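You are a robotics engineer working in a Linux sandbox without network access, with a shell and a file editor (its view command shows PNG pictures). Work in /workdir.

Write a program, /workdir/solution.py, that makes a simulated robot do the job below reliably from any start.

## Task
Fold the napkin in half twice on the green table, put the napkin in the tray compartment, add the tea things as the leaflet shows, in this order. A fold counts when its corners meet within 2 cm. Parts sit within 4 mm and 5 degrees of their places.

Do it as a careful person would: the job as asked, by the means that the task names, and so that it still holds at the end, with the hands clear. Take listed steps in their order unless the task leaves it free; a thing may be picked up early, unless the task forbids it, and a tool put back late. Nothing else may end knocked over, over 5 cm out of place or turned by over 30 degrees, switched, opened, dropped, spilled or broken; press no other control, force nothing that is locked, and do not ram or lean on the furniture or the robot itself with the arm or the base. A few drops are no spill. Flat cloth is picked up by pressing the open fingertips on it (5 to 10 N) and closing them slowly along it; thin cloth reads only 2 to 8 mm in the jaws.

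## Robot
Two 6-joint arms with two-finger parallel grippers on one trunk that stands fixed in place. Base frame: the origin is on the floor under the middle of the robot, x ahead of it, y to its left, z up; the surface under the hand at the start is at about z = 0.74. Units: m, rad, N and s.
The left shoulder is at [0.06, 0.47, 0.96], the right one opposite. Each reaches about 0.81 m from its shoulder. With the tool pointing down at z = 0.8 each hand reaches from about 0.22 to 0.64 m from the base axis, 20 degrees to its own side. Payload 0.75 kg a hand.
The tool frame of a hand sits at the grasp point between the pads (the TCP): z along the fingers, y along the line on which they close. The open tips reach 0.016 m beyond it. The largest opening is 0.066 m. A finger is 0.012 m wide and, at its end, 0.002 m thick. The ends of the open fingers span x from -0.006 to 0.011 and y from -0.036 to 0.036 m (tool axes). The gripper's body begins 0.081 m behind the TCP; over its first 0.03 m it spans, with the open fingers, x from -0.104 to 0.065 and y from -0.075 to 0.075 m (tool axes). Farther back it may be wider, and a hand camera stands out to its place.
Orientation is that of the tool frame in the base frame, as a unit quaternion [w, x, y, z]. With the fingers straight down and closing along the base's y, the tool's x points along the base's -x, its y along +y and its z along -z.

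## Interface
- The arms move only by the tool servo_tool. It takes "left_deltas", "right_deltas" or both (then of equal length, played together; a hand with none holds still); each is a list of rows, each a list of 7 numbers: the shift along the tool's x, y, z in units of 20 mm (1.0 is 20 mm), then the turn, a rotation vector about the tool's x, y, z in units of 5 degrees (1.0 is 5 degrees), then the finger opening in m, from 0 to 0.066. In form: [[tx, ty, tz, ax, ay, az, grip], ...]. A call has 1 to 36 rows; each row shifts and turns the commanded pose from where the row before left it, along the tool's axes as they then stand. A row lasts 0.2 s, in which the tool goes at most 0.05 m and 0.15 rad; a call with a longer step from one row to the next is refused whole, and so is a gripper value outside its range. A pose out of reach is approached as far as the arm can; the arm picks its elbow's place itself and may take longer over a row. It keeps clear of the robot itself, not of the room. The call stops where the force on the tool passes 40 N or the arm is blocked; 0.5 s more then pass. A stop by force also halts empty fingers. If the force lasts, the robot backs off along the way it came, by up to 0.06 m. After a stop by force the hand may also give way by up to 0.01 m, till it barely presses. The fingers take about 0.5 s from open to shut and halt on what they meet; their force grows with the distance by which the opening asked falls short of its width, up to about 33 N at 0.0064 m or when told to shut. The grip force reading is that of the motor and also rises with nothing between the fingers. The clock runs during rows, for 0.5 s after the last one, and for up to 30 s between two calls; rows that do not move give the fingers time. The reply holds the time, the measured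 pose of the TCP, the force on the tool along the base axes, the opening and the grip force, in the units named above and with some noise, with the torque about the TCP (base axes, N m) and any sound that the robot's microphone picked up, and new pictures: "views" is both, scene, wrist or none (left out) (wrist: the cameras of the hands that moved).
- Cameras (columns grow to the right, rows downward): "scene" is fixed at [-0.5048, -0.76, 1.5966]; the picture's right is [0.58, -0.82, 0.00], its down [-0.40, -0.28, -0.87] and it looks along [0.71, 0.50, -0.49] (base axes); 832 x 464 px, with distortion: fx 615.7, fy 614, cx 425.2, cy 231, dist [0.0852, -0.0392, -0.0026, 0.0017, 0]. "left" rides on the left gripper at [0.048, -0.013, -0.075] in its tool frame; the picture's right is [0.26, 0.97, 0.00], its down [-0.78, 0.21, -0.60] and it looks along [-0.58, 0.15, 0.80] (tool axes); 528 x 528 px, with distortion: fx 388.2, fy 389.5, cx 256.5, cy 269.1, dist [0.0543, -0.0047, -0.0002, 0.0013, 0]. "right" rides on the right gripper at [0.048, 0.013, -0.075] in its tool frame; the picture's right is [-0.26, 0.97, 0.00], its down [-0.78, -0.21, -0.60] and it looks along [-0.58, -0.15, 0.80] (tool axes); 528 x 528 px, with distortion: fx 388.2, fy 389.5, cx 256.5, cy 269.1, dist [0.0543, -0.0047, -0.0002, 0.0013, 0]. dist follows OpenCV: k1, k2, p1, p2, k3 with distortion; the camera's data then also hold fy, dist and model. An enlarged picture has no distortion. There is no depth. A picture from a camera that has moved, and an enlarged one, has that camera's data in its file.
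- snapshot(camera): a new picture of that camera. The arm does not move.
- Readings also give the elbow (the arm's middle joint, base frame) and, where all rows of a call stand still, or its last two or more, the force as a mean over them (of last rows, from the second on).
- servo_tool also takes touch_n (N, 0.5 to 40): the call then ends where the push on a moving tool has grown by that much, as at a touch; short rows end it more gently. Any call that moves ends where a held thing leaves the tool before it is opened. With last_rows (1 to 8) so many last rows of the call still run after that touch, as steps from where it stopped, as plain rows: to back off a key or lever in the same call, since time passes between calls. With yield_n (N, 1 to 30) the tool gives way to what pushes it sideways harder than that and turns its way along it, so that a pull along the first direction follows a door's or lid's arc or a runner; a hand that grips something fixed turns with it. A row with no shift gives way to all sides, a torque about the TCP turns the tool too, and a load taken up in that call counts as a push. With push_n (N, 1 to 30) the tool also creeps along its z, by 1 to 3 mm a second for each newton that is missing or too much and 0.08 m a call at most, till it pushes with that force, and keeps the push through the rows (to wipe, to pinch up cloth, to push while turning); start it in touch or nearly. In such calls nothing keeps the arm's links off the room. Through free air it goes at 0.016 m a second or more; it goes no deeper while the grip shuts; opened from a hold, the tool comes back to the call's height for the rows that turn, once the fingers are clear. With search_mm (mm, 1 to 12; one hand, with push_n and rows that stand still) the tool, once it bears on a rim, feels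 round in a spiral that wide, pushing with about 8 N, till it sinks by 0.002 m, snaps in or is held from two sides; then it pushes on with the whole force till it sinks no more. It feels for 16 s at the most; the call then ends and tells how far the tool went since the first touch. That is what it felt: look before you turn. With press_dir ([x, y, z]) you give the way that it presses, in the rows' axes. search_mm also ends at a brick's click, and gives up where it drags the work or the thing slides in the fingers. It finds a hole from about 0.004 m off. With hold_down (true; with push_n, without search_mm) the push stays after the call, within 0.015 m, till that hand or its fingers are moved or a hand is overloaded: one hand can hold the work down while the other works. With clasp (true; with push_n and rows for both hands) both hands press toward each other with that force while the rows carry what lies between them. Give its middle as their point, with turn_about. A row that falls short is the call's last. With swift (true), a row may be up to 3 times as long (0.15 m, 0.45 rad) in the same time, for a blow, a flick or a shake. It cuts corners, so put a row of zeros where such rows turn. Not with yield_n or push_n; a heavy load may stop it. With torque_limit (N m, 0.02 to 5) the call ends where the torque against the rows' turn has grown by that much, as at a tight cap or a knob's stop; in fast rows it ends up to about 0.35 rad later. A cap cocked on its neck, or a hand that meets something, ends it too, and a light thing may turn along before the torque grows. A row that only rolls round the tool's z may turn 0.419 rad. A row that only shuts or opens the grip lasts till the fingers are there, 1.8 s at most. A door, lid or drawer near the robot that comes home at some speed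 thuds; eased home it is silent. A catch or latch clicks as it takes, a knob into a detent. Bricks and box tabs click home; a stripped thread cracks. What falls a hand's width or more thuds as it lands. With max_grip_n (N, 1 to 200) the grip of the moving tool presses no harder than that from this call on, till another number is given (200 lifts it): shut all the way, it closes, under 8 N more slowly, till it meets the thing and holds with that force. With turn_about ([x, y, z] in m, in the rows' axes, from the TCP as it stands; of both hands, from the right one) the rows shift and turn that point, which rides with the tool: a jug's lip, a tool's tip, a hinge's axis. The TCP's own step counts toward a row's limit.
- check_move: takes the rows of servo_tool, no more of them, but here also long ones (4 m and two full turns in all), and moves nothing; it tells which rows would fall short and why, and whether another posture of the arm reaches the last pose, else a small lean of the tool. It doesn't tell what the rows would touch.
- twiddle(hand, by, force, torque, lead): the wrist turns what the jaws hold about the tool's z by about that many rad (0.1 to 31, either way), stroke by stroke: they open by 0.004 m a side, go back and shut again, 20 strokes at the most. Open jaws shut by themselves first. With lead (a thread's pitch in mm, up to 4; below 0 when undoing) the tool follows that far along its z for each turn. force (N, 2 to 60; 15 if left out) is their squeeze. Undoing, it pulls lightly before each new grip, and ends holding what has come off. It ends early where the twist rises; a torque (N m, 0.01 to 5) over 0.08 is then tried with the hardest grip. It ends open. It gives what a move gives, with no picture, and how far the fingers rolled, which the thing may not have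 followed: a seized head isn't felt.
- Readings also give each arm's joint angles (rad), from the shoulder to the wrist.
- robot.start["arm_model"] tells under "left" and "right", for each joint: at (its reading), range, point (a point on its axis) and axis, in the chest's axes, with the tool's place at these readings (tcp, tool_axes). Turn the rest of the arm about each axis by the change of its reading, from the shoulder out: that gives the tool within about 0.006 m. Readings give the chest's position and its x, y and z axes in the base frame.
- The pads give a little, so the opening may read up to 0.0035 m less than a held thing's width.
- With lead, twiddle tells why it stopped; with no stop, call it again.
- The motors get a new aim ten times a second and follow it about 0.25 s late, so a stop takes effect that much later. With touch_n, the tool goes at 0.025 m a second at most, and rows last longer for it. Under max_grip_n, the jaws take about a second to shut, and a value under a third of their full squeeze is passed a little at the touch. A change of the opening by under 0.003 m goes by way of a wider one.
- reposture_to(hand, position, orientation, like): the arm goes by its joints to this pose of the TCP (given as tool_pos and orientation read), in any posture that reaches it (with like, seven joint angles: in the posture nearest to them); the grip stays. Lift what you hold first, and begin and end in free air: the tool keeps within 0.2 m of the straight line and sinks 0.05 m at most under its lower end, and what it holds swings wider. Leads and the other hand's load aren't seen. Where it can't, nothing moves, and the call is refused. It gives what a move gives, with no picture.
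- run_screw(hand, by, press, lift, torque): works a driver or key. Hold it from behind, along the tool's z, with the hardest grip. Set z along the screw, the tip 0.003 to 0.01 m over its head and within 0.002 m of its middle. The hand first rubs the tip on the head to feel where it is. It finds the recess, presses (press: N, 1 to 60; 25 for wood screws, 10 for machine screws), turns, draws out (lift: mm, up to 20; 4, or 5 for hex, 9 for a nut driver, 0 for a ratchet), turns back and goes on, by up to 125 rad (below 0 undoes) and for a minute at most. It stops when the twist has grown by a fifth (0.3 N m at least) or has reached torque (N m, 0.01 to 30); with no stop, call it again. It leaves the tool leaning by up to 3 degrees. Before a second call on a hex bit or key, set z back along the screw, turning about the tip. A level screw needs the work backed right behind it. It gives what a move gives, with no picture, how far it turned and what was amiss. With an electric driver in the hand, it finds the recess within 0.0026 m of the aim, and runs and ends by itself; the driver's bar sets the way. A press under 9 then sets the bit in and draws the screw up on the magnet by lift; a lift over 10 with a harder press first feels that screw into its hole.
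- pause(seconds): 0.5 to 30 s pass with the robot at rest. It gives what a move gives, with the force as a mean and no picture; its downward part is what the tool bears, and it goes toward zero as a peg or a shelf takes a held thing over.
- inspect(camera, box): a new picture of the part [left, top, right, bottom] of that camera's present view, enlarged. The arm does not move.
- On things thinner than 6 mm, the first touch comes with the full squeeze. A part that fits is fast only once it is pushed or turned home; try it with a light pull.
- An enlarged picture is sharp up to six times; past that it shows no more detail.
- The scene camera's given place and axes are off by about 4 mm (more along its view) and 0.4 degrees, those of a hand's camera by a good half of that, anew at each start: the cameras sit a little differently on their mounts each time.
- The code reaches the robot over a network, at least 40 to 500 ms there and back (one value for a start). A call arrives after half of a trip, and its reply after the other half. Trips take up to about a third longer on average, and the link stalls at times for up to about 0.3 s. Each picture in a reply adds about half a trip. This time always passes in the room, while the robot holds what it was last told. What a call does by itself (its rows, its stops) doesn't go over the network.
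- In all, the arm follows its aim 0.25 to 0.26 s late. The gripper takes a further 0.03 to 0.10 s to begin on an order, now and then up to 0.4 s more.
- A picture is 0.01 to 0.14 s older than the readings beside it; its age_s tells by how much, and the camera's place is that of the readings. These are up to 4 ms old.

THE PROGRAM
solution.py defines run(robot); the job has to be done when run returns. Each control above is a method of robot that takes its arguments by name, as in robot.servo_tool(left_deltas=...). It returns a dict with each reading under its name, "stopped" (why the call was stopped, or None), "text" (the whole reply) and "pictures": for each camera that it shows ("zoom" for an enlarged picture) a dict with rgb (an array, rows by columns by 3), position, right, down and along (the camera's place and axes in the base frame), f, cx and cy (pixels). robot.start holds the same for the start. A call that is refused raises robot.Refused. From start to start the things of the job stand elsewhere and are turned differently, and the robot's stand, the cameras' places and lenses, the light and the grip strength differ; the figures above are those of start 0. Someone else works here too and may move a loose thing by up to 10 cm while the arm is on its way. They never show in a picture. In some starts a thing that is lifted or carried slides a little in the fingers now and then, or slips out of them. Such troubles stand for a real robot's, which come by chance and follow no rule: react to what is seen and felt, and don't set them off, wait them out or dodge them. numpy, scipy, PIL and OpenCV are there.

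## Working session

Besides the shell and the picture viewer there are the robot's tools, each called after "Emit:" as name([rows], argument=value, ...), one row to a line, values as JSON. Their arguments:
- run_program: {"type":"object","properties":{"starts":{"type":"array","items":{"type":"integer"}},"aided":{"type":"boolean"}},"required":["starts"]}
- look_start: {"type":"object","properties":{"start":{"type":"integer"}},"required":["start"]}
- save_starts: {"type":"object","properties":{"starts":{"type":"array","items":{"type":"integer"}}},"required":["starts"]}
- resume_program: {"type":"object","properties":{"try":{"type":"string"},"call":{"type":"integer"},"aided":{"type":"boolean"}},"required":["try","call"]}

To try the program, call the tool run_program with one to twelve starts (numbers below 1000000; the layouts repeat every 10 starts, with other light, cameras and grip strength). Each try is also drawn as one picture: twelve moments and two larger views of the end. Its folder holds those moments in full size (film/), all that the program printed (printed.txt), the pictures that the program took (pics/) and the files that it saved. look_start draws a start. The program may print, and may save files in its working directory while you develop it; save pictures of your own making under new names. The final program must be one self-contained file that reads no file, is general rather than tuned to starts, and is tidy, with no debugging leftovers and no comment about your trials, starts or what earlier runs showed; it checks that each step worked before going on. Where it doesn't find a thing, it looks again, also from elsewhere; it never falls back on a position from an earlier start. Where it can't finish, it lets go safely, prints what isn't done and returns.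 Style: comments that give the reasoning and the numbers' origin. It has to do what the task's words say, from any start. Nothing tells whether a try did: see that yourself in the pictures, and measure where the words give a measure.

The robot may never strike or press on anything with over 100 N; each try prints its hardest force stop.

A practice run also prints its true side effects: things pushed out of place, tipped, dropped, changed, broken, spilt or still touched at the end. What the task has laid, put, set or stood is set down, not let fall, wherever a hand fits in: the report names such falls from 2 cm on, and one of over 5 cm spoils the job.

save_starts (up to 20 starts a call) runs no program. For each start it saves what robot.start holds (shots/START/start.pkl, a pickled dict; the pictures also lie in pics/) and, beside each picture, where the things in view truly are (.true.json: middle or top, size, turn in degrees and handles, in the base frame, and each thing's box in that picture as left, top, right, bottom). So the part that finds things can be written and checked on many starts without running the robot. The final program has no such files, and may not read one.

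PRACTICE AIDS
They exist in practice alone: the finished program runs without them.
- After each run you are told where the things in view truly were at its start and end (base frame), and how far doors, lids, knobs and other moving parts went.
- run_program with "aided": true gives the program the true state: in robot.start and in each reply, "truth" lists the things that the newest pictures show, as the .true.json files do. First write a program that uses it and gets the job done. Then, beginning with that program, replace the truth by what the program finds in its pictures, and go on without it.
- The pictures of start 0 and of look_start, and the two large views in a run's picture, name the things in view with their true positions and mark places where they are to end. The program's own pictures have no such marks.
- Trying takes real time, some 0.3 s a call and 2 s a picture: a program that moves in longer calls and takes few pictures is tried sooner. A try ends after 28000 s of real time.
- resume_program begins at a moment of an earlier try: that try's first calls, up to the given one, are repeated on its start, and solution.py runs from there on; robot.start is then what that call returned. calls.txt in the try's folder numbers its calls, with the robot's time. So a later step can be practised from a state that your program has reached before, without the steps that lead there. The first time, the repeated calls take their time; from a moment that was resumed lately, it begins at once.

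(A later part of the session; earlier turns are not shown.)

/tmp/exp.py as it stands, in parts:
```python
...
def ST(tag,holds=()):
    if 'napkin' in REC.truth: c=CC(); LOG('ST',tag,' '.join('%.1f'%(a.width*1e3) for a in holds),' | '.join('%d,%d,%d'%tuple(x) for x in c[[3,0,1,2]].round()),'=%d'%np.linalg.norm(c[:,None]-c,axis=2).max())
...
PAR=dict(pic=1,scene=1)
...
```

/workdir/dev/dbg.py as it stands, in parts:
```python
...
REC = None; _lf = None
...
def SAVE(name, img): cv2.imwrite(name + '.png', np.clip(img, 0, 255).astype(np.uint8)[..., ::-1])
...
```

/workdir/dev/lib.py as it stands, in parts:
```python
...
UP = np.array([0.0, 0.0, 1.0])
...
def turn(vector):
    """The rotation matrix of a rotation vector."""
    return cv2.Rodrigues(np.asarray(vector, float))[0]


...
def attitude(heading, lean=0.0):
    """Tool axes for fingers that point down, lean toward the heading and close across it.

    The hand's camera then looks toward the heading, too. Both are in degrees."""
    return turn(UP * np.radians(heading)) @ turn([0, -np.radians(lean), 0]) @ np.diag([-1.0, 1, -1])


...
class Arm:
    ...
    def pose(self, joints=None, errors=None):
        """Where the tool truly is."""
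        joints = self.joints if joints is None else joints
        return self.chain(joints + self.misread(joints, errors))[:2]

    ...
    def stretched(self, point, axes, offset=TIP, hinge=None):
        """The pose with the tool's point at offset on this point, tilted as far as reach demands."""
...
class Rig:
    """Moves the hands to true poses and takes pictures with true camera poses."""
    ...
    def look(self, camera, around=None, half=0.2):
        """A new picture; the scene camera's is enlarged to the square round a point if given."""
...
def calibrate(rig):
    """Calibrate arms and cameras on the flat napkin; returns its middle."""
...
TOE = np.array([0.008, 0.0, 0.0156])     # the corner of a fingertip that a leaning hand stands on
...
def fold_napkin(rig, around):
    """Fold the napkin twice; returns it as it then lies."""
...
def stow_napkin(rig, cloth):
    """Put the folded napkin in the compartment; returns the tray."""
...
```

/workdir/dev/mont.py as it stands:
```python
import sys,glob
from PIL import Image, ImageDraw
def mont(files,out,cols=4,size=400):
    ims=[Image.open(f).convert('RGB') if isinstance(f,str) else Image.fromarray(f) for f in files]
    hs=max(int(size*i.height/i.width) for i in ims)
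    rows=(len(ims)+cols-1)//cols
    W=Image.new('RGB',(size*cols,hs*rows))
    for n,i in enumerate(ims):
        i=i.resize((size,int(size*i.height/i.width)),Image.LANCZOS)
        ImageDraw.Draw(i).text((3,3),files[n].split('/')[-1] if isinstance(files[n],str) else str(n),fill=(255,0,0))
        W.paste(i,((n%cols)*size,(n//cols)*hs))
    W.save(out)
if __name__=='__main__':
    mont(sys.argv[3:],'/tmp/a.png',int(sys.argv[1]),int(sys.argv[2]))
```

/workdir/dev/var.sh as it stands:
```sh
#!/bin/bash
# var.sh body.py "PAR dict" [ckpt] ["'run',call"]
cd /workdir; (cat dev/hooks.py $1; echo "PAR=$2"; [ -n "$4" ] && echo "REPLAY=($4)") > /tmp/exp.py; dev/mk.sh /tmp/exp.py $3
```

```bash
cd /workdir/dev; cat src/a_geom.py src/b_arm.py
```

```text
"""Fold the napkin twice, put it in the tray's compartment and add the tea things.

1. The arms and cameras are calibrated on the print of the flat napkin.
2. Both hands fold it twice; corners that have fanned out are slid together.
3. The right hand draws it into the compartment.
4. Each tea thing is found by its colours and outline, and put in as the leaflet shows.

The robot looks before and after each step, so it notices what has been moved or has slipped
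and does the step again. A pose is (position, 3 x 3 axes) in the base frame. Lengths are in m;
headings, leans and tilts are in degrees.
"""
import re
from collections import namedtuple
from functools import lru_cache
from itertools import combinations, product

import cv2
import numpy as np

UP = np.array([0.0, 0.0, 1.0])
OPEN = 0.066                     # the largest opening of the jaws
TIP = np.array([0.003, 0.0, 0.016])  # midway between the fingers' ends, in tool axes
SIDE = {"left": 1.0, "right": -1.0}


class Trouble(Exception):
    """A step could not be done; the text says which and why."""


# ---------------------------------------------------------------- geometry

def norm(v):
    return float(np.linalg.norm(v))


def unit(v):
    return v / np.maximum(np.linalg.norm(v, axis=-1, keepdims=True), 1e-12)


def turn(vector):
    """The rotation matrix of a rotation vector."""
    return cv2.Rodrigues(np.asarray(vector, float))[0]


def turn_of(matrix):
    """The rotation vector of a rotation matrix."""
    return cv2.Rodrigues(np.ascontiguousarray(matrix))[0].ravel()


def along(degrees):
    return np.array([np.cos(np.radians(degrees)), np.sin(np.radians(degrees)), 0.0])


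def bearing(v):
    return float(np.degrees(np.arctan2(v[1], v[0])))


def wrap(degrees, period=360.0):
    return (degrees + period / 2) % period - period / 2


def at_height(point, z):
    return np.array([point[0], point[1], z], float)


def attitude(heading, lean=0.0):
    """Tool axes for fingers that point down, lean toward the heading and close across it.

    The hand's camera then looks toward the heading, too. Both are in degrees."""
    return turn(UP * np.radians(heading)) @ turn([0, -np.radians(lean), 0]) @ np.diag([-1.0, 1, -1])


def best_fit(misfit, x, tolerance, rounds=6, prior=None, spread=None):
    """Gauss-Newton fit in which misfits far beyond the tolerance count ever less.

    The parameters are drawn toward prior (the first guess if left out) by their spread."""
    x = np.array(x, float)
    prior = x.copy() if prior is None else prior
    pull = np.ones(len(x)) if spread is None else np.asarray(spread, float) ** -2.0
    for _ in range(rounds):
        now = misfit(x)
        slopes = np.array([(misfit(x + step) - now) / 1e-5 for step in 1e-5 * np.eye(len(x))])
        weights = 1 / (1 + (now / max(tolerance, 1.5 * np.median(np.abs(now)))) ** 2)
        x -= np.linalg.solve(slopes * weights @ slopes.T + np.diag(pull),
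                             slopes * weights @ now + pull * (x - prior))
    return x


class Grid:
    """A level raster on which pictures are laid out as if seen from straight above."""

    def __init__(self, middle, half, step):
        self.step, self.size = step, int(round(2 * half / step)) + 1
        self.origin = np.asarray(middle, float) - [half, half, 0]

    def point(self, cell):
        cell = np.asarray(cell, float)
        return self.origin + self.step * np.concatenate([cell, 0 * cell[..., :1]], -1)

    def cell(self, point):
        return (np.asarray(point)[..., :2] - self.origin[:2]) / self.step

    def points(self):
        return self.point(np.stack(np.meshgrid(*[np.arange(self.size)] * 2), -1))

    def disc(self, diameter):
        size = int(diameter / self.step) | 1
        return cv2.getStructuringElement(cv2.MORPH_ELLIPSE, (size, size))


class View:
    """A picture, its lens, and its camera's pose both as read and as corrected."""

    def __init__(self, camera, picture):
        self.camera = camera
        self.rgb = np.asarray(picture["rgb"], np.float32)
        self.focal = np.array([picture["f"], picture.get("fy", picture["f"])], float)
        self.centre = np.array([picture["cx"], picture["cy"]], float)
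        self.dist = np.array(picture.get("dist", np.zeros(5)), float)
        u, _, v = np.linalg.svd(np.array([picture[k] for k in ("right", "down", "along")], float).T)
        self.read = (np.array(picture["position"], float), u @ v)
        self.place, self.axes = self.read
        self.joints = None       # of the arm that carries the camera
        self.clear = np.ones(self.rgb.shape[:2], np.float32)  # 0 where the robot hides the view

    def balance(self, white):
        """Take out the colour cast. The 8 keeps the grain of dark pixels out of the logarithms."""
        self.rgb = self.rgb / white
        self.logs = np.log(cv2.GaussianBlur(self.rgb, (0, 0), 0.7) + 8)
        self.hues = None

    def project(self, points, pose=None):
        place, axes = pose or (self.place, self.axes)
        c = (np.asarray(points, float) - place) @ axes
        x, y = (c[..., k] / np.maximum(c[..., 2], 1e-3) for k in (0, 1))
        k1, k2, p1, p2, k3 = self.dist
        r2 = np.minimum(x * x + y * y, 1.5)  # the lens formula only holds inside the picture
        radial = 1 + r2 * (k1 + r2 * (k2 + r2 * k3))
        xc, yc = np.clip(x, -1.3, 1.3), np.clip(y, -1.3, 1.3)
        u = x * radial + 2 * p1 * xc * yc + p2 * (r2 + 2 * xc * xc)
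        v = y * radial + 2 * p2 * xc * yc + p1 * (r2 + 2 * yc * yc)
        return np.stack([u, v], -1) * self.focal + self.centre

    def sample(self, pixels, image=None):
        """The image's values at a 2-d array of pixels; 0 outside the picture."""
        pixels = np.clip(pixels, -9999, 9999).astype(np.float32)
        return cv2.remap(self.rgb if image is None else image, pixels, None, cv2.INTER_LINEAR)

    def from_above(self, grid):
        """The picture laid out on the grid, and which cells it really shows."""
        pixels = self.project(grid.points())
        return self.sample(pixels), self.sample(pixels, self.clear) > 0.99

    def normals(self, points, tangents, pose=None):
        """Pixels of outline points, and the directions across the outline there."""
        pixels = self.project(points, pose)
        run = unit(self.project(points + 1e-4 * unit(tangents), pose) - pixels)
        return pixels, np.stack([-run[..., 1], run[..., 0]], -1)


# ---------------------------------------------------------------- one arm

# A finger's corners in tool axes, y counted from the jaw's face, and boxes round the hand's
# rail, body and two cameras. They come from the robot's description and from pictures.
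FINGER = 1e-3 * np.array([[8.1, 0, 15.7], [8.1, 2.9, 15.7], [-1.6, 0, 15.7], [-1.6, 2.9, 15.7],
                          [12.1, 11.5, -4.5], [12.1, 0, -4.5], [-8.8, 0, -4.5],
                          [22, 31, -50], [22, 8, -50], [-25, 6, -50], [-25, 31, -50]])
HAND = 1e-3 * np.array([[[-25, -75, -111], [25, 75, -75]], [[-38, -38, -230], [38, 38, -81]],
                        [[25, -32, -125], [68, 32, -68]], [[-125, -45, -155], [-25, 45, -85]]])


def box_corners(low, high):
    return np.array([[x, y, z] for x in (low[0], high[0]) for y in (low[1], high[1]) for z in (low[2], high[2])])


class Arm:
    """An arm's kinematics, the errors of its readings and the play that friction gives it."""

    JOINTS = [0, 1, 3, 4, 5, 6]  # of the seven angles that are read, the third is always 0
    # Likely sizes of the errors, after the robot's description: six joint zeros (rad), sag of
    # four joints (rad per m of lever), and the camera's shift (m) and turn (rad) on its mount.
    SPREAD = np.r_[0.02, 0.015, 0.015, 0.05, 0.04, 0.06, [0.02] * 4, [0.003] * 3, [0.005] * 3]
    # N m per rad, from how the force reading grows as the command sinks into the table.
    STIFFNESS = np.array([230.0, 230, 230, 80, 80, 80])

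    def __init__(self, name, start):
        self.name = name
        model = start["arm_model"][name]
        chest = np.round(start["chest position"], 3)  # the trunk stands upright and still
        self.zero = np.array(model["at"])[self.JOINTS]
        self.limits = np.array(model["range"])[self.JOINTS]
        self.pivots = np.array(model["point"])[self.JOINTS] + chest
        self.hinges = unit(np.array(model["axis"])[self.JOINTS])
        self.tcp = np.array(model["tcp"]) + chest
        u, _, v = np.linalg.svd(np.array(model["tool_axes"]).T)
        self.tool_axes = u @ v
        self.shoulder = self.pivots[1]
        self.errors = np.zeros(len(self.SPREAD))
        self.push = 0.0          # the force with which the tool is to press down
        self.bias = np.zeros(6)  # by how much commands have to differ from the angles wanted
        self.update(start)
        self.grip = OPEN if self.width > 0.06 else self.width
        self.restart(*self.chain(self.joints - self.droop(self.joints))[:2])

    def update(self, reply):
        self.width = float(reply[self.name + "_grip_width"])
        self.squeeze = float(reply[self.name + "_grip_force"])
        self.force = np.array(reply[self.name + "_force"], float)
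        self.elbow = np.array(reply[self.name + "_elbow"], float)
        # The angles are rounded to 1 mrad, the position to 0.1 mm, so the latter refines them.
        joints = np.array(reply[self.name + "_joint angles"], float)[self.JOINTS]
        position, _, jacobian = self.chain(joints)
        self.joints = joints + np.linalg.pinv(jacobian[:3]) @ (reply[self.name + "_tool_pos"] - position)

    def chain(self, joints):
        """The tool's position, axes and Jacobian at these angles."""
        rotation, shift, hinges, pivots = np.eye(3), np.zeros(3), [], []
        for hinge, pivot, angle in zip(self.hinges, self.pivots, joints - self.zero):
            hinges.append(rotation @ hinge)
            pivots.append(rotation @ pivot + shift)
            step = turn(hinge * angle)
            shift = shift + rotation @ (pivot - step @ pivot)
            rotation = rotation @ step
        position = rotation @ self.tcp + shift
        jacobian = np.hstack([np.cross(hinges, position - np.array(pivots)), hinges]).T
        return position, rotation @ self.tool_axes, jacobian

    def solve(self, position, axes, joints):
        """The angles, near the given ones, that put the tool at this pose."""
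        for _ in range(60):
            p, r, jacobian = self.chain(joints)
            miss = np.r_[position - p, turn_of(axes @ r.T)]
            if norm(miss) < 3e-5:
                return joints
            step = np.linalg.solve(jacobian.T @ jacobian + 1e-6 * np.eye(6), jacobian.T @ miss)
            joints = joints + step * min(1.0, 0.4 / norm(step))
        raise Trouble(f"the {self.name} hand can't reach {np.round(position, 3)}")

    def misread(self, joints, errors=None):
        """By how much the true angles exceed these readings."""
        errors = self.errors if errors is None else errors
        return errors[:6] - np.r_[0, errors[6:10], 0] * self.chain(joints)[2][2]

    def pose(self, joints=None, errors=None):
        """Where the tool truly is."""
        joints = self.joints if joints is None else joints
        return self.chain(joints + self.misread(joints, errors))[:2]

    def mount(self, view, errors=None):
        """The camera's true place and axes in the tool's frame."""
        errors = self.errors if errors is None else errors
        p, r, _ = self.chain(view.joints)
        return r.T @ (view.read[0] - p) + errors[10:13], turn(errors[13:]) @ r.T @ view.read[1]

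    def camera_pose(self, view, errors=None):
        p, r = self.pose(view.joints, errors)
        place, axes = self.mount(view, errors)
        return p + r @ place, r @ axes

    def fingers(self):
        """The corners of both fingers."""
        p, r = self.pose()
        return [p + ((FINGER + [0, self.width / 2, 0]) * [1, side, 1]) @ r.T for side in (1, -1)]

    def links(self):
        """The corners of boxes round the hand's body and round the forearm."""
        p, r = self.pose()
        cube = box_corners(-0.035 * np.ones(3), 0.035 * np.ones(3))
        return [p + box_corners(*box) @ r.T for box in HAND] + [np.r_[p - 0.2 * r[:, 2] + cube, self.elbow + cube]]

    def outward(self, point):
        """The heading from the shoulder to this point."""
        return bearing(np.asarray(point)[:2] - self.shoulder[:2])

    def reaches(self, position, axes):
        """Whether the pose is reached 0.04 rad off the joints' ends and with a bent elbow."""
        wrist = position - 0.2 * axes[:, 2]  # the wrist's centre is 0.2 m behind the TCP
        if not 0.17 < norm(wrist - self.shoulder) < 0.594:  # 0.606 m with the arm stretched
            return False
        seed = np.array([0, 0.6, 1.3, 0, 1.3, 0.0])
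        seed[0] = self.hinges[0, 2] * np.radians(self.outward(wrist))
        seed[5] = self.hinges[0, 2] * np.radians(wrap(self.outward(wrist) + 90 - bearing(axes[:, 1])))
        try:
            joints = self.solve(position, axes, seed)
        except Trouble:
            return False
        joints = joints - self.misread(joints)
        inside = (joints > self.limits[:, 0] + 0.04) & (joints < self.limits[:, 1] - 0.04)
        # A straight wrist is singular, and with the forearm rolled far, the pose lies beyond that.
        return bool(inside.all() and joints[4] > 0.25 and abs(joints[3]) < 1.4)

    def least_lean(self, points, heading, offset=TIP):
        """The smallest lean with which the tool's point at offset reaches all points, or None."""
        for lean in range(0, 66, 3):
            axes = attitude(heading, lean)
            if all(self.reaches(p - axes @ offset, axes) for p in points):
                return lean
        return None

    def stretched(self, point, axes, offset=TIP, hinge=None):
        """The pose with the tool's point at offset on this point, tilted as far as reach demands."""
        outward = np.cross(along(self.outward(point)), UP)
        hinge = outward if hinge is None else hinge * np.sign(hinge @ outward)
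        for angle in sorted(np.radians(np.arange(45, -21, -2.5)), key=abs):
            tilted = turn(hinge * angle) @ axes
            if self.reaches(point - tilted @ offset, tilted):
                return point - tilted @ offset, tilted
        raise Trouble(f"the {self.name} hand can't reach {np.round(point, 3)}")

    # A joint only starts to move once its command is ahead of it by its play, and the
    # shoulder also droops under the arm's weight. Both were measured by comparing commands
    # with readings all over the workspace; both grow with the shoulder's lever.

    def droop(self, joints):
        return np.array([0, 0.05 * abs(self.chain(joints)[2][2, 1]), 0, 0, 0, 0])

    def play(self, joints):
        """A sixth less than the measured play, so that corrections don't overshoot."""
        lever = min(abs(self.chain(joints)[2][2, 1]), 0.58)
        return np.array([0.0025, 0.004 + 0.028 * lever, 0.0062, 0.001, 0.003, 0.002])

    def restart(self, position, axes):
        """Take this as the commanded pose, with the joints anywhere in their play."""
        self.command = (position, axes)
        self.aim = self.solve(position, axes, self.joints)
        self.goal, self.ahead = self.joints, np.zeros(6)

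    def settle(self):
        """At rest in free air: plan on from where the arm is, and allow for what it is off."""
        self.goal = self.joints
        lag = self.aim - self.goal + self.droop(self.goal) - self.ahead * self.play(self.goal)
        self.bias = np.clip(lag, -0.06, 0.06)  # friction can't account for more than three times the play

    def command_for(self, position, axes):
        """The pose to command next, so that the tool truly gets to the given one."""
        misread = self.misread(self.goal)
        goal = self.solve(position, axes, self.goal + misread) - misread
        if (goal < self.limits[:, 0] - 0.1).any() or (goal > self.limits[:, 1] + 0.1).any() or goal[4] < 0.1:
            raise Trouble(f"the {self.name} arm would run into a joint's end or flip its wrist")
        # The play is crossed within two encoder counts (3 mrad) of a joint's turning back.
        self.ahead = np.clip(self.ahead + (goal - self.goal) / 0.0015, -1, 1)
        self.goal = goal
        self.aim = (goal + self.bias - self.droop(goal) + self.ahead * self.play(goal)
                    - self.push * self.chain(goal)[2][2] / self.STIFFNESS)
        return self.chain(self.aim)[:2]


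def between(a, b, share):
    """The pose this share of the way from a to b."""
    return a[0] + share * (b[0] - a[0]), a[1] @ turn(share * turn_of(a[1].T @ b[1]))


def steps_between(a, b, shift, angle):
    return max(1, int(np.ceil(max(norm(b[0] - a[0]) / shift, norm(turn_of(a[1].T @ b[1])) / angle))))


def command_after(stopped, arm, way):
    """An arm's commanded pose once a call along the poses of this way has ended early."""
    p, r, _ = arm.chain(arm.joints)
    if "measured one" in stopped:
        return p, r
    short = re.findall(r"(\w+) hand out of reach.*?row (\d+).*?short by ([\d.]+) m", stopped)
    if short:
        row = min(int(number) for _, number, _ in short)
        lack = sum(float(length) for hand, _, length in short if hand == arm.name)
        return between(way[row], way[row - 1], lack / max(lack, norm(way[row][0] - way[row - 1][0]), 1e-6))
    near = [between(a, b, s) for a, b in zip(way, way[1:]) for s in np.linspace(0, 1, 11)]
    return min(near, key=lambda c: norm(c[0] - p) + 0.1 * norm(turn_of(r.T @ c[1])))


# ---------------------------------------------------------------- the whole robot

class Rig:
    """Moves the hands to true poses and takes pictures with true camera poses."""

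    def __init__(self, robot):
        self.robot = robot
        self.left, self.right = Arm("left", robot.start), Arm("right", robot.start)
        self.arms = {"left": self.left, "right": self.right}
        self.scene_errors = np.zeros(6)
        self.scene = View("scene", robot.start["pictures"]["scene"])
        self.table = 0.74        # roughly, as told; the calibration measures it
        self.whites = {}         # the cloth's colour round each slice, as each camera saw it
        self.white = {}          # what white looks like to each camera

    def other(self, arm):
        return self.right if arm is self.left else self.left

    def move(self, paths, speed=0.15, grip=None, rest=0, free=True, **options):
        """Take hands through their lists of poses together; returns why it stopped, if it did.

        grip is the opening to reach by the end. free=False says that the hand ends up touching
        something: the lag is then a push, and must not be taken for an error to correct."""
        last = {arm: arm.pose(arm.goal) for arm in paths}
        plan = {arm: [arm.command] for arm in paths}
        before = {arm: (arm.goal, arm.ahead, arm.aim) for arm in paths}
        try:
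            for poses in zip(*paths.values()):
                goals = dict(zip(paths, poses))
                count = max(steps_between(last[a], goals[a], 0.2 * speed, 0.12) for a in paths)
                for k in range(1, count + 1):
                    elbows = {a: a.goal[2] for a in paths}
                    ends = {a: a.command_for(*between(last[a], goals[a], k / count)) for a in paths}
                    # A nearly straight elbow has to turn slowly, or its friction reads as a blow.
                    parts = max(1 + int(abs(a.goal[2] / elbows[a] - 1) / 0.15) for a in paths)
                    for arm, commands in plan.items():
                        commands += [between(commands[-1], ends[arm], (j + 1) / parts) for j in range(parts)]
                last = goals
        except Trouble:
            for arm in paths:
                arm.goal, arm.ahead, arm.aim = before[arm]
            raise
        rows = {}
        for arm, commands in plan.items():
            grips = np.linspace(arm.grip, arm.grip if grip is None else grip, len(commands))
            rows[arm] = list(zip(commands, grips))[1:]
            rows[arm] += rows[arm][-1:] * rest
        stopped = self.play(rows, **options)
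        if free and not stopped:
            for arm in paths:
                arm.settle()
        return stopped

    def go(self, paths, speed=0.15, final=None, **options):
        """Like move, but sees it through: friction, or cloth that settles in the jaws, can set off
        a stop, so it goes on twice more at half the speed, unless the stop has the words final."""
        for _ in range(3):
            arm = next(iter(paths))
            way = [arm.pose()] + paths[arm]
            stopped = self.move(paths, speed, **options)
            if not stopped or final and final in stopped:
                return stopped
            here = arm.pose()[0]
            leg = int(np.argmin([norm(a[0] - here) + norm(b[0] - here) - norm(a[0] - b[0])
                                 for a, b in zip(way, way[1:])]))
            paths, speed = {a: path[leg:] for a, path in paths.items()}, speed / 2
        raise Trouble("something is in a hand's way")

    def play(self, steps, **options):
        """Send rows of (commanded pose, opening), at most 36 in a call.

        Crossing the joints' play can make a step too long for one row (0.05 m, 0.15 rad)."""
        rows, last = {arm: [] for arm in steps}, [arm.command for arm in steps]
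        for step in zip(*steps.values()):
            parts = max(steps_between(a, b, 0.049, 0.147) for a, (b, _) in zip(last, step))
            for arm, a, (b, grip) in zip(steps, last, step):
                rows[arm] += [(between(a, b, k / parts), grip) for k in range(1, parts)] + [(b, grip)]
            last = [pose for pose, _ in step]
        for first in range(0, len(next(iter(rows.values()))), 36):
            deltas, ways = {}, {}
            for arm in rows:
                ways[arm] = [arm.command]
                deltas[arm.name + "_deltas"] = []
                for (position, axes), grip in rows[arm][first:first + 36]:
                    p, r = arm.command
                    row = np.r_[r.T @ (position - p) / 0.02, np.degrees(turn_of(r.T @ axes)) / 5,
                                np.clip(grip, 0, OPEN)]
                    deltas[arm.name + "_deltas"].append(row.round(6).tolist())
                    arm.command, arm.grip = (position, axes), row[6]
                    ways[arm].append(arm.command)
            reply = self.robot.servo_tool(**deltas, **options)
            for arm in self.arms.values():
                arm.update(reply)
            # A row that falls short ends the call as well, though only the text says so.
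            stopped = reply["stopped"] or "\n".join(re.findall(r".* hand out of reach.*", reply["text"]))
            if stopped:
                for arm, way in ways.items():
                    if rows[arm][0][1] != rows[arm][-1][1]:
                        arm.grip = arm.width  # the jaws were on their way, too
                    arm.restart(*command_after(stopped, arm, way))
                return stopped
        return None

    def fingers(self, arms, opening, rows=1, rest=2, poses=None, **options):
        """Bring the jaws to this opening over so many rows; the hands stay, or go to the poses."""
        plan = {arm: [] for arm in arms}
        for arm in arms:
            start = arm.pose(arm.goal)
            for row, grip in enumerate(np.linspace(arm.grip, opening, rows + 1)[1:]):
                share = min(1.0, (row + 2) / rows)  # the soft arm needs a row's lead over the jaws
                plan[arm].append((arm.command_for(*between(start, poses[arm], share)) if poses else arm.command, grip))
            plan[arm] += plan[arm][-1:] * rest
        return self.play(plan, **options)

    def press(self, arms, force, rest=1):
        """Where the tools are, bring their downward push to this force over three rows.

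        Each joint is wound up by its own share of the load, so the tool neither tilts nor skids."""
        rows = {arm: [] for arm in arms}
        for arm in arms:
            pose = arm.pose(arm.goal)
            for arm.push in np.linspace(arm.push, force, 4)[1:]:
                rows[arm].append((arm.command_for(*pose), arm.grip))
            rows[arm] += rows[arm][-1:] * rest
        return self.play(rows)

    def trim(self, goals, within=0.001, tries=4):
        """Repeat the move to a pose in free air until the readings say that the tool is there."""
        for _ in range(tries):
            off = {arm: [goal] for arm, goal in goals.items()
                   if norm((arm.pose()[0] - goal[0]) * [1, 1, 0.5]) > within}
            if not off or self.move(off, speed=0.02, rest=1):
                return

    def park(self, *arms):
        """Raise hands (both, if none is named) out of the way, in front of their shoulders."""
        self.go({arm: [(at_height(arm.shoulder + [0.24, 0, 0], self.table + 0.3), attitude(0))]
                 for arm in arms or self.arms.values()}, speed=0.2)

    def locate(self, view):
        """Give a view its camera's true pose."""
        if view.camera == "scene":
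            view.place = view.read[0] + self.scene_errors[:3]
            view.axes = turn(self.scene_errors[3:]) @ view.read[1]
        else:
            view.place, view.axes = self.arms[view.camera].camera_pose(view)

    def look(self, camera, around=None, half=0.2):
        """A new picture; the scene camera's is enlarged to the square round a point if given."""
        if camera == "scene" and around is not None:
            box = self.scene.project(around + half * np.array([[1, 1, 0], [1, -1, 0], [-1, -1, 0], [-1, 1, 0]]))
            size = np.array(self.scene.rgb.shape[1::-1])
            low = np.clip(box.min(0), 0, size - 60)
            high = np.clip(box.max(0), low + 60, size)
            reply = self.robot.inspect(camera=camera, box=[int(v) for v in (*low, *high)])
            view = View(camera, reply["pictures"]["zoom"])
        else:
            view = View(camera, self.robot.snapshot(camera=camera)["pictures"][camera])
        if camera in self.arms:
            view.joints = self.arms[camera].joints
        view.balance(self.white.get(camera, 1.0))
        self.locate(view)
        self.mask_robot(view)
        return view

    def mask_robot(self, view):
        """Blank what hands and arms hide in the view."""
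        for arm in self.arms.values():
            solids = arm.fingers() if arm.name == view.camera else arm.fingers() + arm.links()
            for corners in solids:
                if ((corners - view.place) @ view.axes[:, 2]).min() > 0.01:
                    hull = cv2.convexHull(view.project(corners).round().astype(np.int32))
                    cv2.fillConvexPoly(view.clear, hull, 0)
                    cv2.polylines(view.clear, [hull], True, 0, 7)
```

```bash
cd /workdir/dev; cat src/e_tray.py src/h_run.py; cat hooks.py; cat mk.sh; ls ../runs | tail -15; cat ../runs/084*/log.txt | tail -30
```

```text
# ---------------------------------------------------------------- the tray

TRAY_SIZE = np.array([0.34, 0.25])
TRAY_RIM, TRAY_FLOOR = 0.024, 0.006      # heights above the table
# Places from the tray's middle, x toward the recesses, measured in pictures from above.
COMPARTMENT, COMPARTMENT_SIDE = (-0.048, 0.0), 0.23
RECESSES = {"left recess": (0.118, 0.085), "middle recess": (0.118, 0.0), "right recess": (0.118, -0.08)}


class Tray:
    """The tray's middle on the table, its heading, and the view that showed it there."""

    def __init__(self, middle, heading, view):
        self.middle, self.heading, self.view = middle, heading, view

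    def point(self, place, height=0.0):
        return self.middle + place[0] * along(self.heading) + place[1] * along(self.heading + 90) + height * UP

    def place(self, points):
        return (points - self.middle) @ np.array([along(self.heading), along(self.heading + 90)]).T

    def distance(self, points):
        """How far points lie outside the tray, seen from above; below 0 inside."""
        return (np.abs(self.place(points)) - TRAY_SIZE / 2).max(-1)


def largest_patch(mask):
    """The outline of the largest connected patch, as cells; None if there is none to speak of."""
    contours = cv2.findContours(mask.astype(np.uint8), cv2.RETR_EXTERNAL, cv2.CHAIN_APPROX_NONE)[0]
    return max((c[:, 0] for c in contours if cv2.contourArea(c) > 500), key=cv2.contourArea, default=None)


def find_tray(rig, before=None):
    """Look for the tray with the right hand, from elsewhere each time it isn't seen whole."""
    arm = rig.right
    sweep = [at_height(arm.shoulder + 0.43 * along(angle), rig.table) for angle in (20, 0, 45, -20)]
    around = before.middle if before else sweep.pop(0)
    for heading in (10, -15, 35, 10, -15, 35):
        rig.go({arm: [arm.stretched(around - 0.12 * along(heading) + 0.265 * UP, attitude(heading, -10))]},
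               speed=0.2, grip=OPEN, rest=2)
        view = rig.look(arm.name)
        grid = Grid(around + TRAY_RIM * UP, 0.4, 0.002)
        pixels = view.project(grid.points())
        patch = largest_patch(view.sample(pixels, coloured(view, "wood")) > 0.5)
        if patch is None:
            around = sweep.pop(0) if sweep else around
            continue
        cell, size, angle = cv2.minAreaRect(patch)
        around = at_height(grid.point(cell), rig.table)
        if np.abs(np.sort(size)[::-1] * grid.step - TRAY_SIZE).max() < 0.02:
            # The empty recesses lie in shade, which tells the tray's two ends apart.
            def shade(tray):
                rims = np.array([tray.point(place, TRAY_RIM) for place in RECESSES.values()])[:, None]
                inner, outer = (view.sample(view.project(rims + r * ring(24)), view.logs) for r in (0.021, 0.038))
                return np.median(outer - inner)
            heading = angle + 90 * (size[0] < size[1])
            both = [Tray(around, wrap(heading + back), view) for back in (0, 180)]
            return min(both, key=lambda t: abs(wrap(t.heading - before.heading)) if before else -shade(t))
    raise Trouble("the tray was not found")


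# ---------------------------------------------------------------- the job

def clear_hands(rig, tea):
    """Set down whatever is held, and take the hands away."""
    if tea:
        tea.let_go()
        tea.name = None
        for arm in rig.arms.values():
            tea.to_lookout(arm)
        return
    poses = {arm: arm.pose() for arm in rig.arms.values()}
    pinching = {arm: pose for arm, pose in poses.items() if arm.grip < 0.01}
    rig.press(poses, 0)
    if pinching:                 # the fingertips come down to the level of the tray's rim
        rig.move({arm: [(at_height(p, min(p[2], rig.table + 0.042)), r)] for arm, (p, r) in pinching.items()}, 0.05)
        rig.fingers(pinching, 0.02, max_grip_n=200)
    rig.go({arm: [arm.stretched(at_height(p, max(p[2], rig.table + 0.1)) + [0, 0.1 * SIDE[arm.name] * k, 0.07 * k], r)
                  for k in (0, 1)] for arm, (p, r) in poses.items()})
    rig.park()


def run(robot):
    rig, tea = Rig(robot), None
    steps = ["fold the napkin twice", "put the napkin in the tray"]
    try:
        cloth = fold_napkin(rig, calibrate(rig))
        steps.pop(0)
        # Where the napkin was folded, the table is then free, and both hands reach it.
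        tea = TeaSet(rig, stow_napkin(rig, cloth), np.array([cloth.middle[0] - 0.03, 0, rig.table]))
        steps.pop(0)
        for name in LEAFLET:
            tea.add(name)
        tea.check_all()
        for name in tea.missing():
            tea.add(name)
        print("The napkin is folded and in the tray, and so are the tea things.")
    except (Trouble, robot.Refused) as why:
        steps += [f"add the {name}" for name in (tea.missing() if tea else LEAFLET)]
        print(f"Stopped: {why}. Not done: {', '.join(steps) or 'the last look'}.")
    try:
        clear_hands(rig, tea)
    except (Trouble, robot.Refused) as why:
        print(f"The hands could not be taken away: {why}.")
def CORN(tag=''):
    t=REC.truth.get('napkin')
    if t:
        C=np.array(t['own_corners']); LOG(tag,'TRUE',C.mean(0),'top',t['top_z'],'d01,02,03,12,13,23',(1000*np.linalg.norm(C[:,None]-C,axis=2)[np.triu_indices(4,1)]).round(),((C-C.mean(0))[:,:2]*1e3).round().astype(int).tolist())
def TOPS(views,c,tag,half=0.2):
    g=Grid(c,half,half/300); L=[v.from_above(g) for v in views]; im=L[-1][0].copy(); im[~L[-1][1]]=L[0][0][~L[-1][1]]
    SAVE('s%03d_%s'%(REC.n,tag),np.rot90(im,1)[:,::-1])
_fc=find_cloth
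def find_cloth(rig,around):
    c=_fc(rig,around); CORN(); 
    if c.folds()!=0: TOPS(c.views,c.middle,'cloth',0.12 if c.folds()==2 else 0.2)
    CKPT('n%d'%REC.n,rig,middle=c.middle); return c
_ft=find_tray
def find_tray(rig,*a):
    t=_ft(rig,*a); CORN('tray'); TOPS([t.view],t.middle,'tray'); CKPT('n%d'%REC.n,rig,tray=(t.middle,t.heading)); return t
def WATCH(rig,tag,c,hands=('left',),scene=True):
    if scene: SAVE('s%03d_%s'%(REC.n,tag),rig.look('scene',np.array(c)+UP*0.04,0.17).rgb)
    for h in hands: SAVE('s%03d_%s'%(REC.n,tag+h[0]),rig.look(h).rgb)
    C=np.array(REC.truth['napkin']['own_corners']); T=np.array([a.pose()[0]+a.pose()[1]@TOE for a in (rig.left,rig.right)])
    LOG(tag,'tips',((T-[0,0,.74])*1e3).round().astype(int).tolist(),'C',((C-[0,0,.74])*1e3).round().astype(int).tolist())
TN=dict(zip(SHAPES,['pink tea beaker','steel tea strainer','panda lid','green tea caddy','yellow sugar pot','yellow sugar lid']))
def TRUE(name):
    t=REC.truth[TN[name]]; T=REC.truth['bamboo tea tray']; return 'T %s %s tilt %s yaw %s tray %s %s'%(name,((np.array(t['centre'])-T['centre'])*1e3).round().astype(int).tolist(),t.get('tilt'),t.get('yaw'),T['centre'][:2],T.get('yaw'))
def WATCH2(rig,name,c,tag):
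    if not PAR.get('watch'): return
    SAVE('s%03d_%s'%(REC.n,tag),rig.look('scene',c+0.02*UP,0.09).rgb); LOG(tag,TRUE(name))
_rf=refit
def refit(view,shape,pose,spread,others=()):
    r=_rf(view,shape,pose,spread,others); view.dbg=None; fit_shape(view,shape,r[0],[1e-5]*6,others,.002)
    im=view.drawn=getattr(view,'drawn',view.rgb.copy())
    if view.dbg:
        for e,g in zip(*view.dbg[:2]): cv2.circle(im,tuple(int(x) for x in e.round()),2,(0,0,255) if g else (255,0,0),-1)
    cv2.imwrite('f%03d.jpg'%view.n,np.clip(im,0,255).astype(np.uint8)[...,::-1])
    nm={id(s):n for n,s in SHAPES.items()}
    with open('fits.pkl','ab') as f: _pk.dump((view.n,'/'.join(x.name for x in _tb.extract_stack()[-3:-1]),nm[id(shape)],pose,spread,[(nm[id(s)],p) for s,p in others],r),f)
    return r
def CC(): return (np.array(REC.truth['napkin']['own_corners'])-[0,0,.74])*1e3
def ST(tag,holds=()):
    if 'napkin' in REC.truth: c=CC(); LOG('ST',tag,' '.join('%.1f'%(a.width*1e3) for a in holds),' | '.join('%d,%d,%d'%tuple(x) for x in c[[3,0,1,2]].round()),'=%d'%np.linalg.norm(c[:,None]-c,axis=2).max())
def NOTE2(tag,rig=None,x=None,*a):
    if isinstance(tag,str) and tag=='squaring':
        ST(x,[rig.right])
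        if PAR.get('pic') and x=='a': SAVE('s%03d_k%s'%(REC.n,x),rig.look('right').rgb[40:360,100:420])
_oc=outermost_corners
def outermost_corners(views,m,h):
    r=_oc(views,m,h); ST('look'); g=Grid(m-.01*along(h),.04,.00025); im=np.mean([v.from_above(g)[0] for v in views],0)
    for p in r or []: cv2.circle(im,tuple(int(x) for x in g.cell(p).round()),3,(255,0,0),-1)
    SAVE('s%03d_k'%REC.n,np.rot90(im,1)[:,::-1]); return r
#!/bin/bash
# usage: mk.sh experiment.py [checkpoint file]
cd /workdir; cat dev/src/*.py > dev/lib.py; cat dev/lib.py dev/dbg.py $1 > solution.py
[ -n "$2" ] && echo "STATE='$(cat $2)'" >> solution.py
python3 -m py_compile solution.py
081_start68
082_start56
083_start108
083_start148
083_start42
083_start43
083_start45
083_start46
083_start55
083_start56
083_start58
083_start63
083_start68
083_start69
084_start42
[68 128s] CKPT n68
[68 128s] cloth [ 0.3768 -0.0185  0.741 ] -2.075 0.1543 0.1479 0.93 2
[73 139s] ST look  442,39,2 | 444,45,1 | 444,54,1 | 455,44,0 =15
[73 139s] corners [0.444  0.0536 0.741 ] [0.4556 0.0428 0.741 ] 0.0158
[78 147s] ST a 20.1 442,39,1 | 444,46,1 | 444,55,0 | 455,45,0 =16
[80 149s] ST b 6.9 444,40,2 | 445,47,0 | 443,54,0 | 451,48,0 =14
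[86 158s] ST look  444,41,7 | 444,46,0 | 444,54,1 | 452,49,0 =14
[86 158s] corners [0.4433 0.0521 0.741 ] [0.4517 0.0458 0.741 ] 0.0105
[89 162s]  TRUE [0.446  0.0475 0.742 ] top 0.768 d01,02,03,12,13,23 [ 8.  9.  9.  9. 14. 13.] [[-2, -2], [-2, 6], [6, 1], [-2, -7]]
[89 162s] CKPT n89
[92 169s] tray TRUE [0.446  0.0475 0.742 ] top 0.768 d01,02,03,12,13,23 [ 8.  9.  9.  9. 14. 13.] [[-2, -2], [-2, 6], [6, 1], [-2, -7]]
[92 169s] CKPT n92
[94 173s] edge 0.0063
[94 173s] match right 0.9372 [0.0018 0.0006 0.    ]
[101 183s] pinch [(0.0024, 14.7)]
[103 202s] ST [373. -86. 780.] 2.4 439,26,4 | 441,34,1 | 442,41,0 | 451,37,0 =16
[106 204s] ST [ 375. -121.  787.] 2.4 436,-7,4 | 437,2,1 | 437,9,0 | 446,6,0 =16
[109 205s] ST [ 381. -154.  795.] 2.4 437,-41,4 | 437,-32,1 | 437,-24,0 | 446,-28,0 =17
[112 207s] ST [ 386. -194.  795.] 2.4 439,-78,7 | 438,-69,3 | 438,-61,0 | 447,-64,0 =18
[115 208s] ST [ 390. -232.  794.] 2.4 458,-123,19 | 457,-121,6 | 460,-115,0 | 469,-120,0 =22
[118 210s] ST [ 394. -271.  793.] 2.4 466,-163,20 | 463,-158,9 | 464,-154,0 | 473,-157,0 =22
[121 212s] ST [ 399. -310.  794.] 2.4 458,-193,30 | 456,-186,25 | 459,-178,24 | 469,-182,25 =16
[124 213s] ST [ 404. -347.  794.] 2.4 467,-232,14 | 466,-226,7 | 469,-219,6 | 478,-222,6 =16
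[127 215s] ST [ 406. -371.  768.] 2.4 476,-259,22 | 476,-252,12 | 479,-246,6 | 486,-247,6 =22
[128 215s] down 0.0024 14.1
[132 221s] tray TRUE [ 0.4798 -0.2505  0.7505] top 0.775 d01,02,03,12,13,23 [ 9. 13. 12.  7. 20. 21.] [[-4, -2], [0, 6], [7, 4], [-4, -8]]
[132 221s] CKPT n132
[132 221s] stowed [-0.001   0.0073  0.    ] 5.7106 0.1557 0.144 0.8376 2
[132 221s] ST end  476,-258,20 | 476,-252,10 | 480,-245,6 | 487,-247,6 =20
[132 221s] real time 374.9665849208832 cpu 20.596507042
```

```bash
cd /workdir; ls runs/084_start42 | head -50; python3 dev/mont.py 4 400 $(ls runs/084_start42/s1*_r.* | head -9) $(ls runs/084_start42/s132*) ; 
```

```text
calls.pkl
calls.txt
ckpt_n132.txt
ckpt_n25.txt
ckpt_n45.txt
ckpt_n68.txt
ckpt_n89.txt
ckpt_n92.txt
film
film.png
log.txt
pics
printed.txt
s045_cloth.png
s068_cloth.png
s073_k.png
s078_ka.png
s086_k.png
s089_cloth.png
s092_tray.png
s103_r.png
s103_s.png
s106_r.png
s106_s.png
s109_r.png
s109_s.png
s112_r.png
s112_s.png
s115_r.png
s115_s.png
s118_r.png
s118_s.png
s121_r.png
s121_s.png
s124_r.png
s124_s.png
s127_r.png
s127_s.png
s132_tray.png
settle.pkl
solution.py
views.pkl
```

View /tmp/a.png

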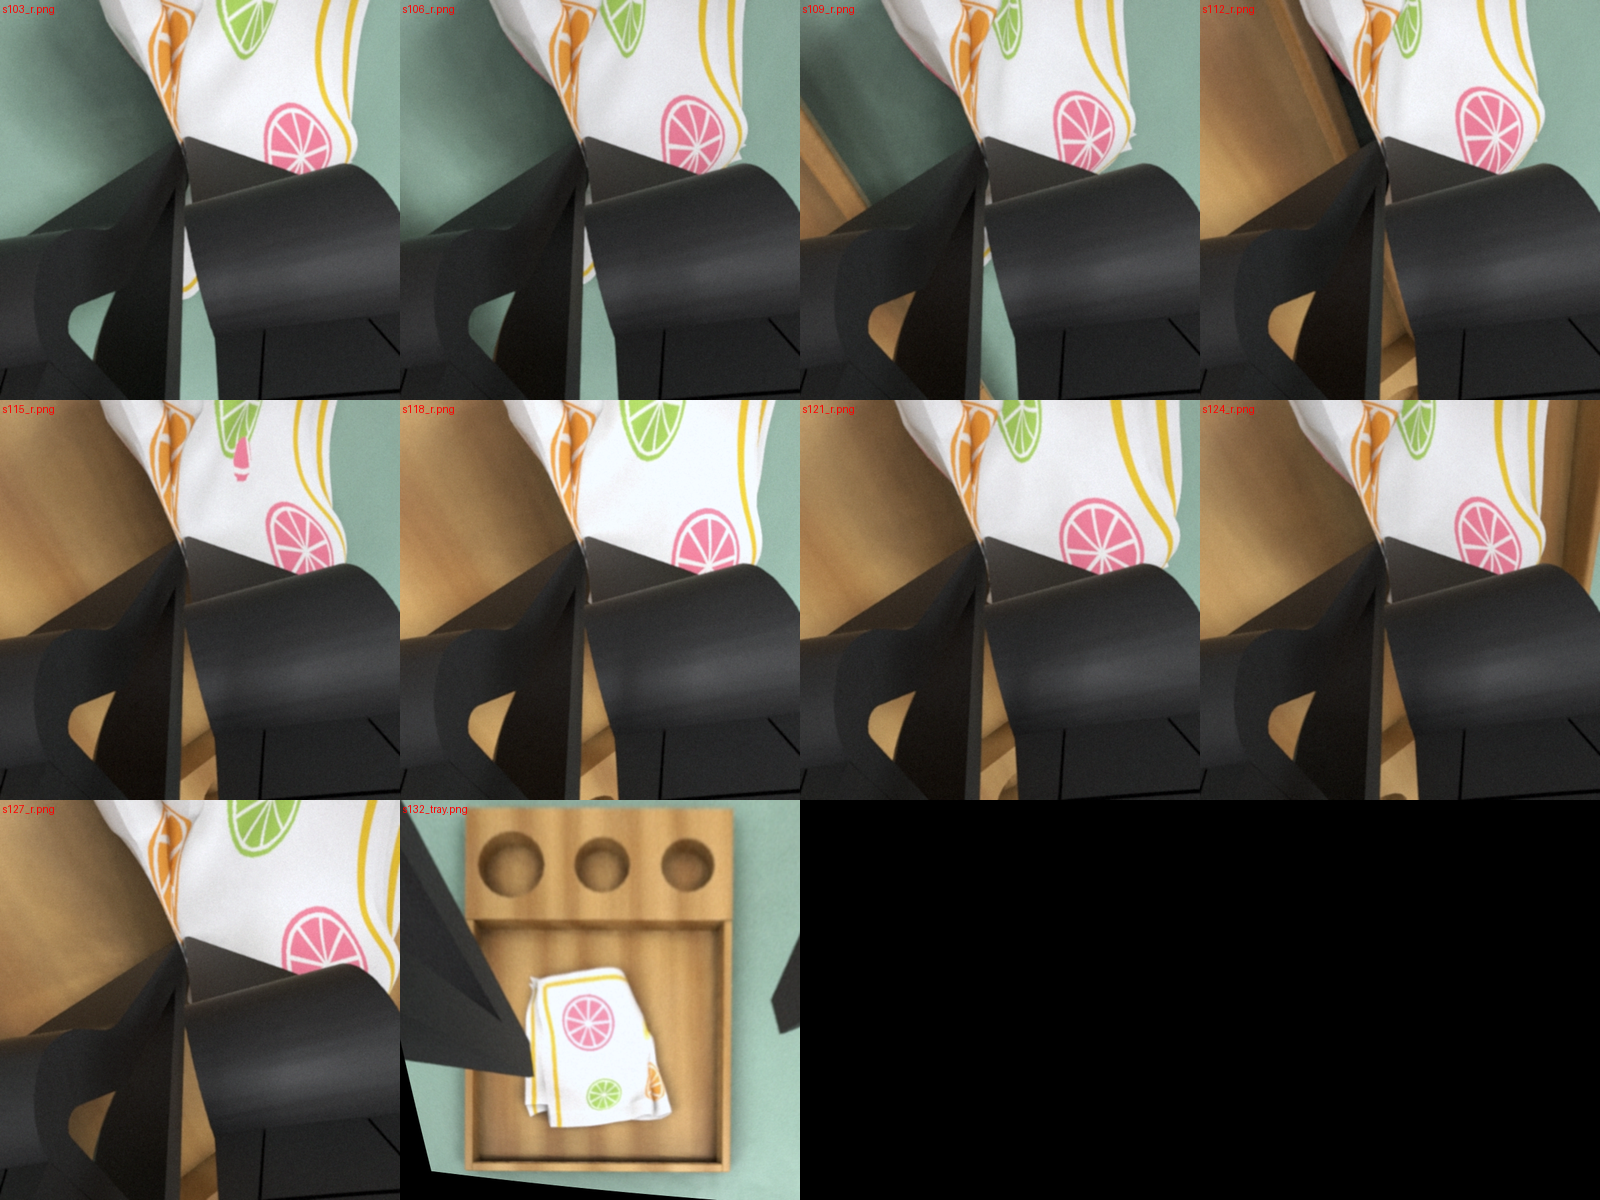

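```bash
cd /workdir; cat > dev/e39b.py <<'E'
_sq=square_corners
_go=Rig.go
class Done(Exception): pass
def go(rig,paths,speed=.15,final=None,**o):
    fr=_sys._getframe(1)
    if fr.f_code.co_name=='draw_napkin' and speed==.07:
        L=fr.f_locals; arm=rig.right; c=L['cloth']
        def held(s,h,r=30,p=0,y=0,dx=0):
            return arm.stretched(L['grip']+s*L['way']+h*UP+dx*c.ahead, turn(UP*np.radians(y))@turn(c.ahead*np.radians(r))@attitude(c.heading,p),TOE,c.ahead)
        if PAR.get('st'): paths={arm:[held(*s) for s in PAR['st']]}
        if PAR.get('scene'):
            for b in paths[arm]:
                _go(rig,{arm:[b]},PAR.get('v',speed)); SAVE('s%03d_s'%REC.n,rig.look('scene',arm.pose()[0]+[0.02,.03,-.03],.1).rgb); ST('%s'%(arm.pose()[0]*1e3).round(),[arm])
            return
        speed=PAR.get('v',speed)
    return _go(rig,paths,speed,final,**o)
Rig.go=go
def square_corners(rig,cloth,aside=45,within=.015):
    if aside>90: raise Done()
    return _sq(rig,cloth,aside,within)
def main(robot):
    rig=Rig(robot); m=calibrate(rig)
    c=fold_napkin(rig,m)
    try: stow_napkin(rig,c)
    except Done: ST('end')
E
dev/var.sh dev/e39b.py "dict(pic=1,scene=1,st=[(.07,.03),(.25,.06),(.55,.06),(.93,.033),(1,.008)])" "" "'083_start42',101"; python3 dev/mont.py 3 530 $(ls runs/084_start42/s1*_s.* | head -9)
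```

```text
(no output)
```

View /tmp/a.png

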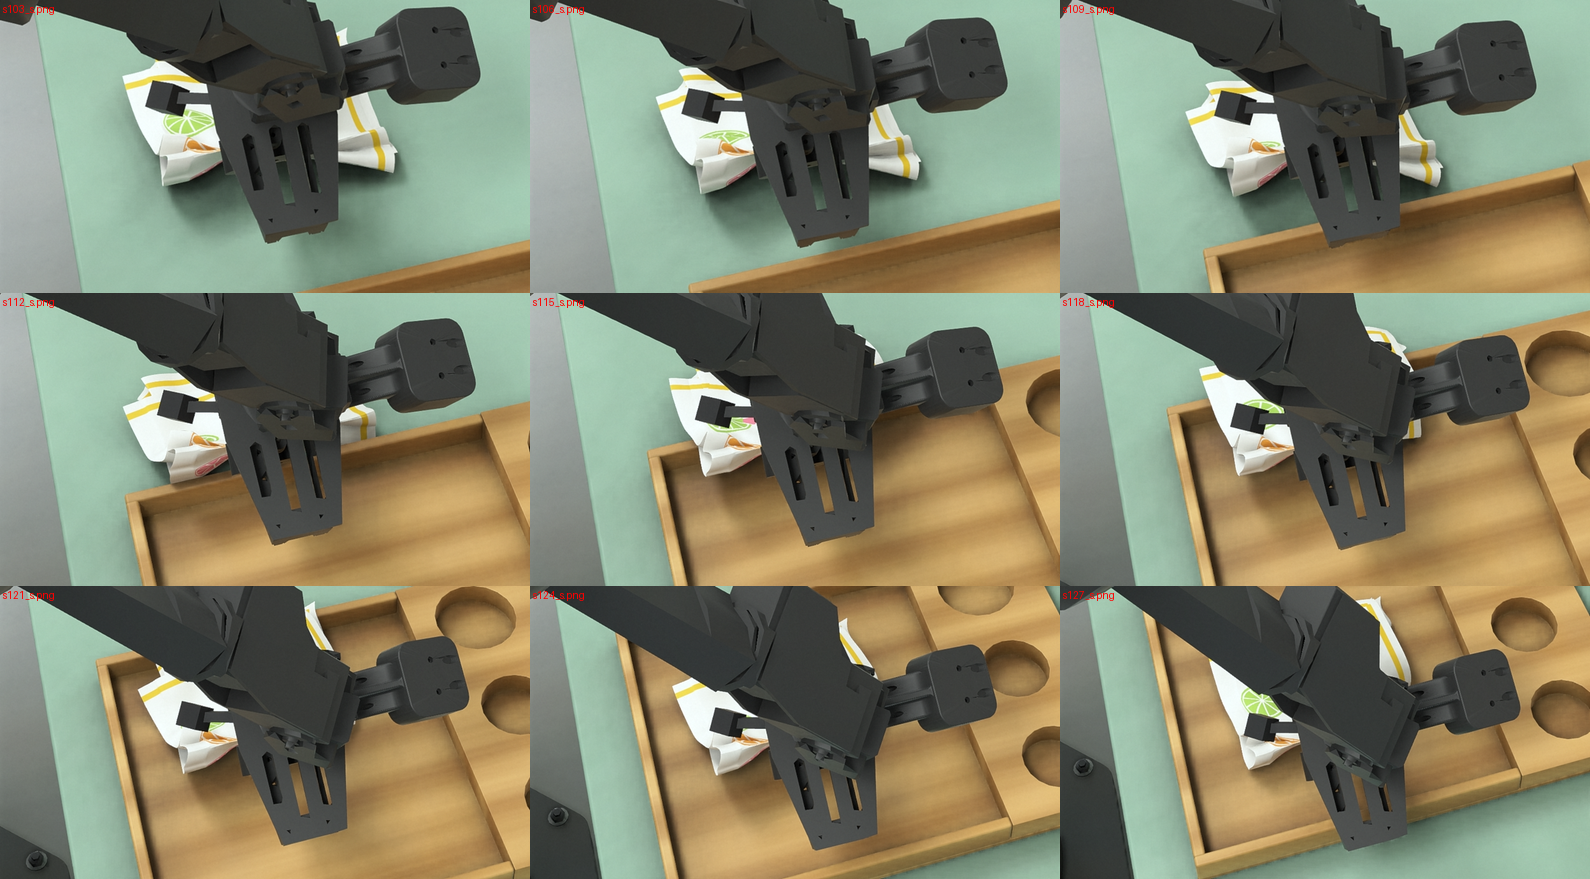

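Emit:
resume_program(try="083_start42", call=101, aided=true)

```text
start 42: the program ran to its end; ended at 215 s after 14 calls; force stops 0; side effects: none; picture: runs/085_start42/film.png
truly, at the start (base frame, m): napkin middle [0.474, 0.04, 0.74], its own corners [[0.306, 0.191, 0.74], [0.323, -0.128, 0.74], [0.642, -0.111, 0.74], [0.625, 0.208, 0.74]], 100% lying open; green table top [0.614, 0.0, 0.74], turned -90.0 degrees; tray compartment top [0.418, -0.315, 0.746], turned -90.0 degrees; pink tea beaker middle [0.648, 0.398, 0.785], turned -102.0 degrees; steel tea strainer middle [0.431, 0.388, 0.773], turned -56.0 degrees; panda lid middle [0.322, 0.419, 0.759], turned -69.0 degrees; green tea caddy middle [0.679, 0.177, 0.771], turned -85.0 degrees; yellow sugar pot middle [0.558, 0.32, 0.766], turned -127.0 degrees; yellow sugar lid middle [0.328, 0.297, 0.755], turned -123.0 degrees; pink sticker tin middle [0.384, 1.035, 0.748], turned -6.0 degrees
truly, at the end (base frame, m): napkin middle [0.413, -0.317, 0.754], its own corners [[0.478, -0.253, 0.748], [0.483, -0.247, 0.746], [0.489, -0.248, 0.746], [0.481, -0.261, 0.759]], 17% lying open; green table top [0.614, 0.0, 0.74], turned -90.0 degrees; tray compartment top [0.418, -0.315, 0.746], turned -90.0 degrees; pink tea beaker middle [0.648, 0.398, 0.785], turned -102.0 degrees; steel tea strainer middle [0.431, 0.388, 0.773], turned -56.0 degrees; panda lid middle [0.322, 0.419, 0.759], turned -69.0 degrees; green tea caddy middle [0.679, 0.177, 0.771], turned -85.0 degrees; yellow sugar pot middle [0.558, 0.32, 0.766], turned -127.0 degrees; yellow sugar lid middle [0.328, 0.297, 0.755], turned -123.0 degrees; bamboo tea tray middle [0.466, -0.315, 0.752], turned -90.0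 degrees
```

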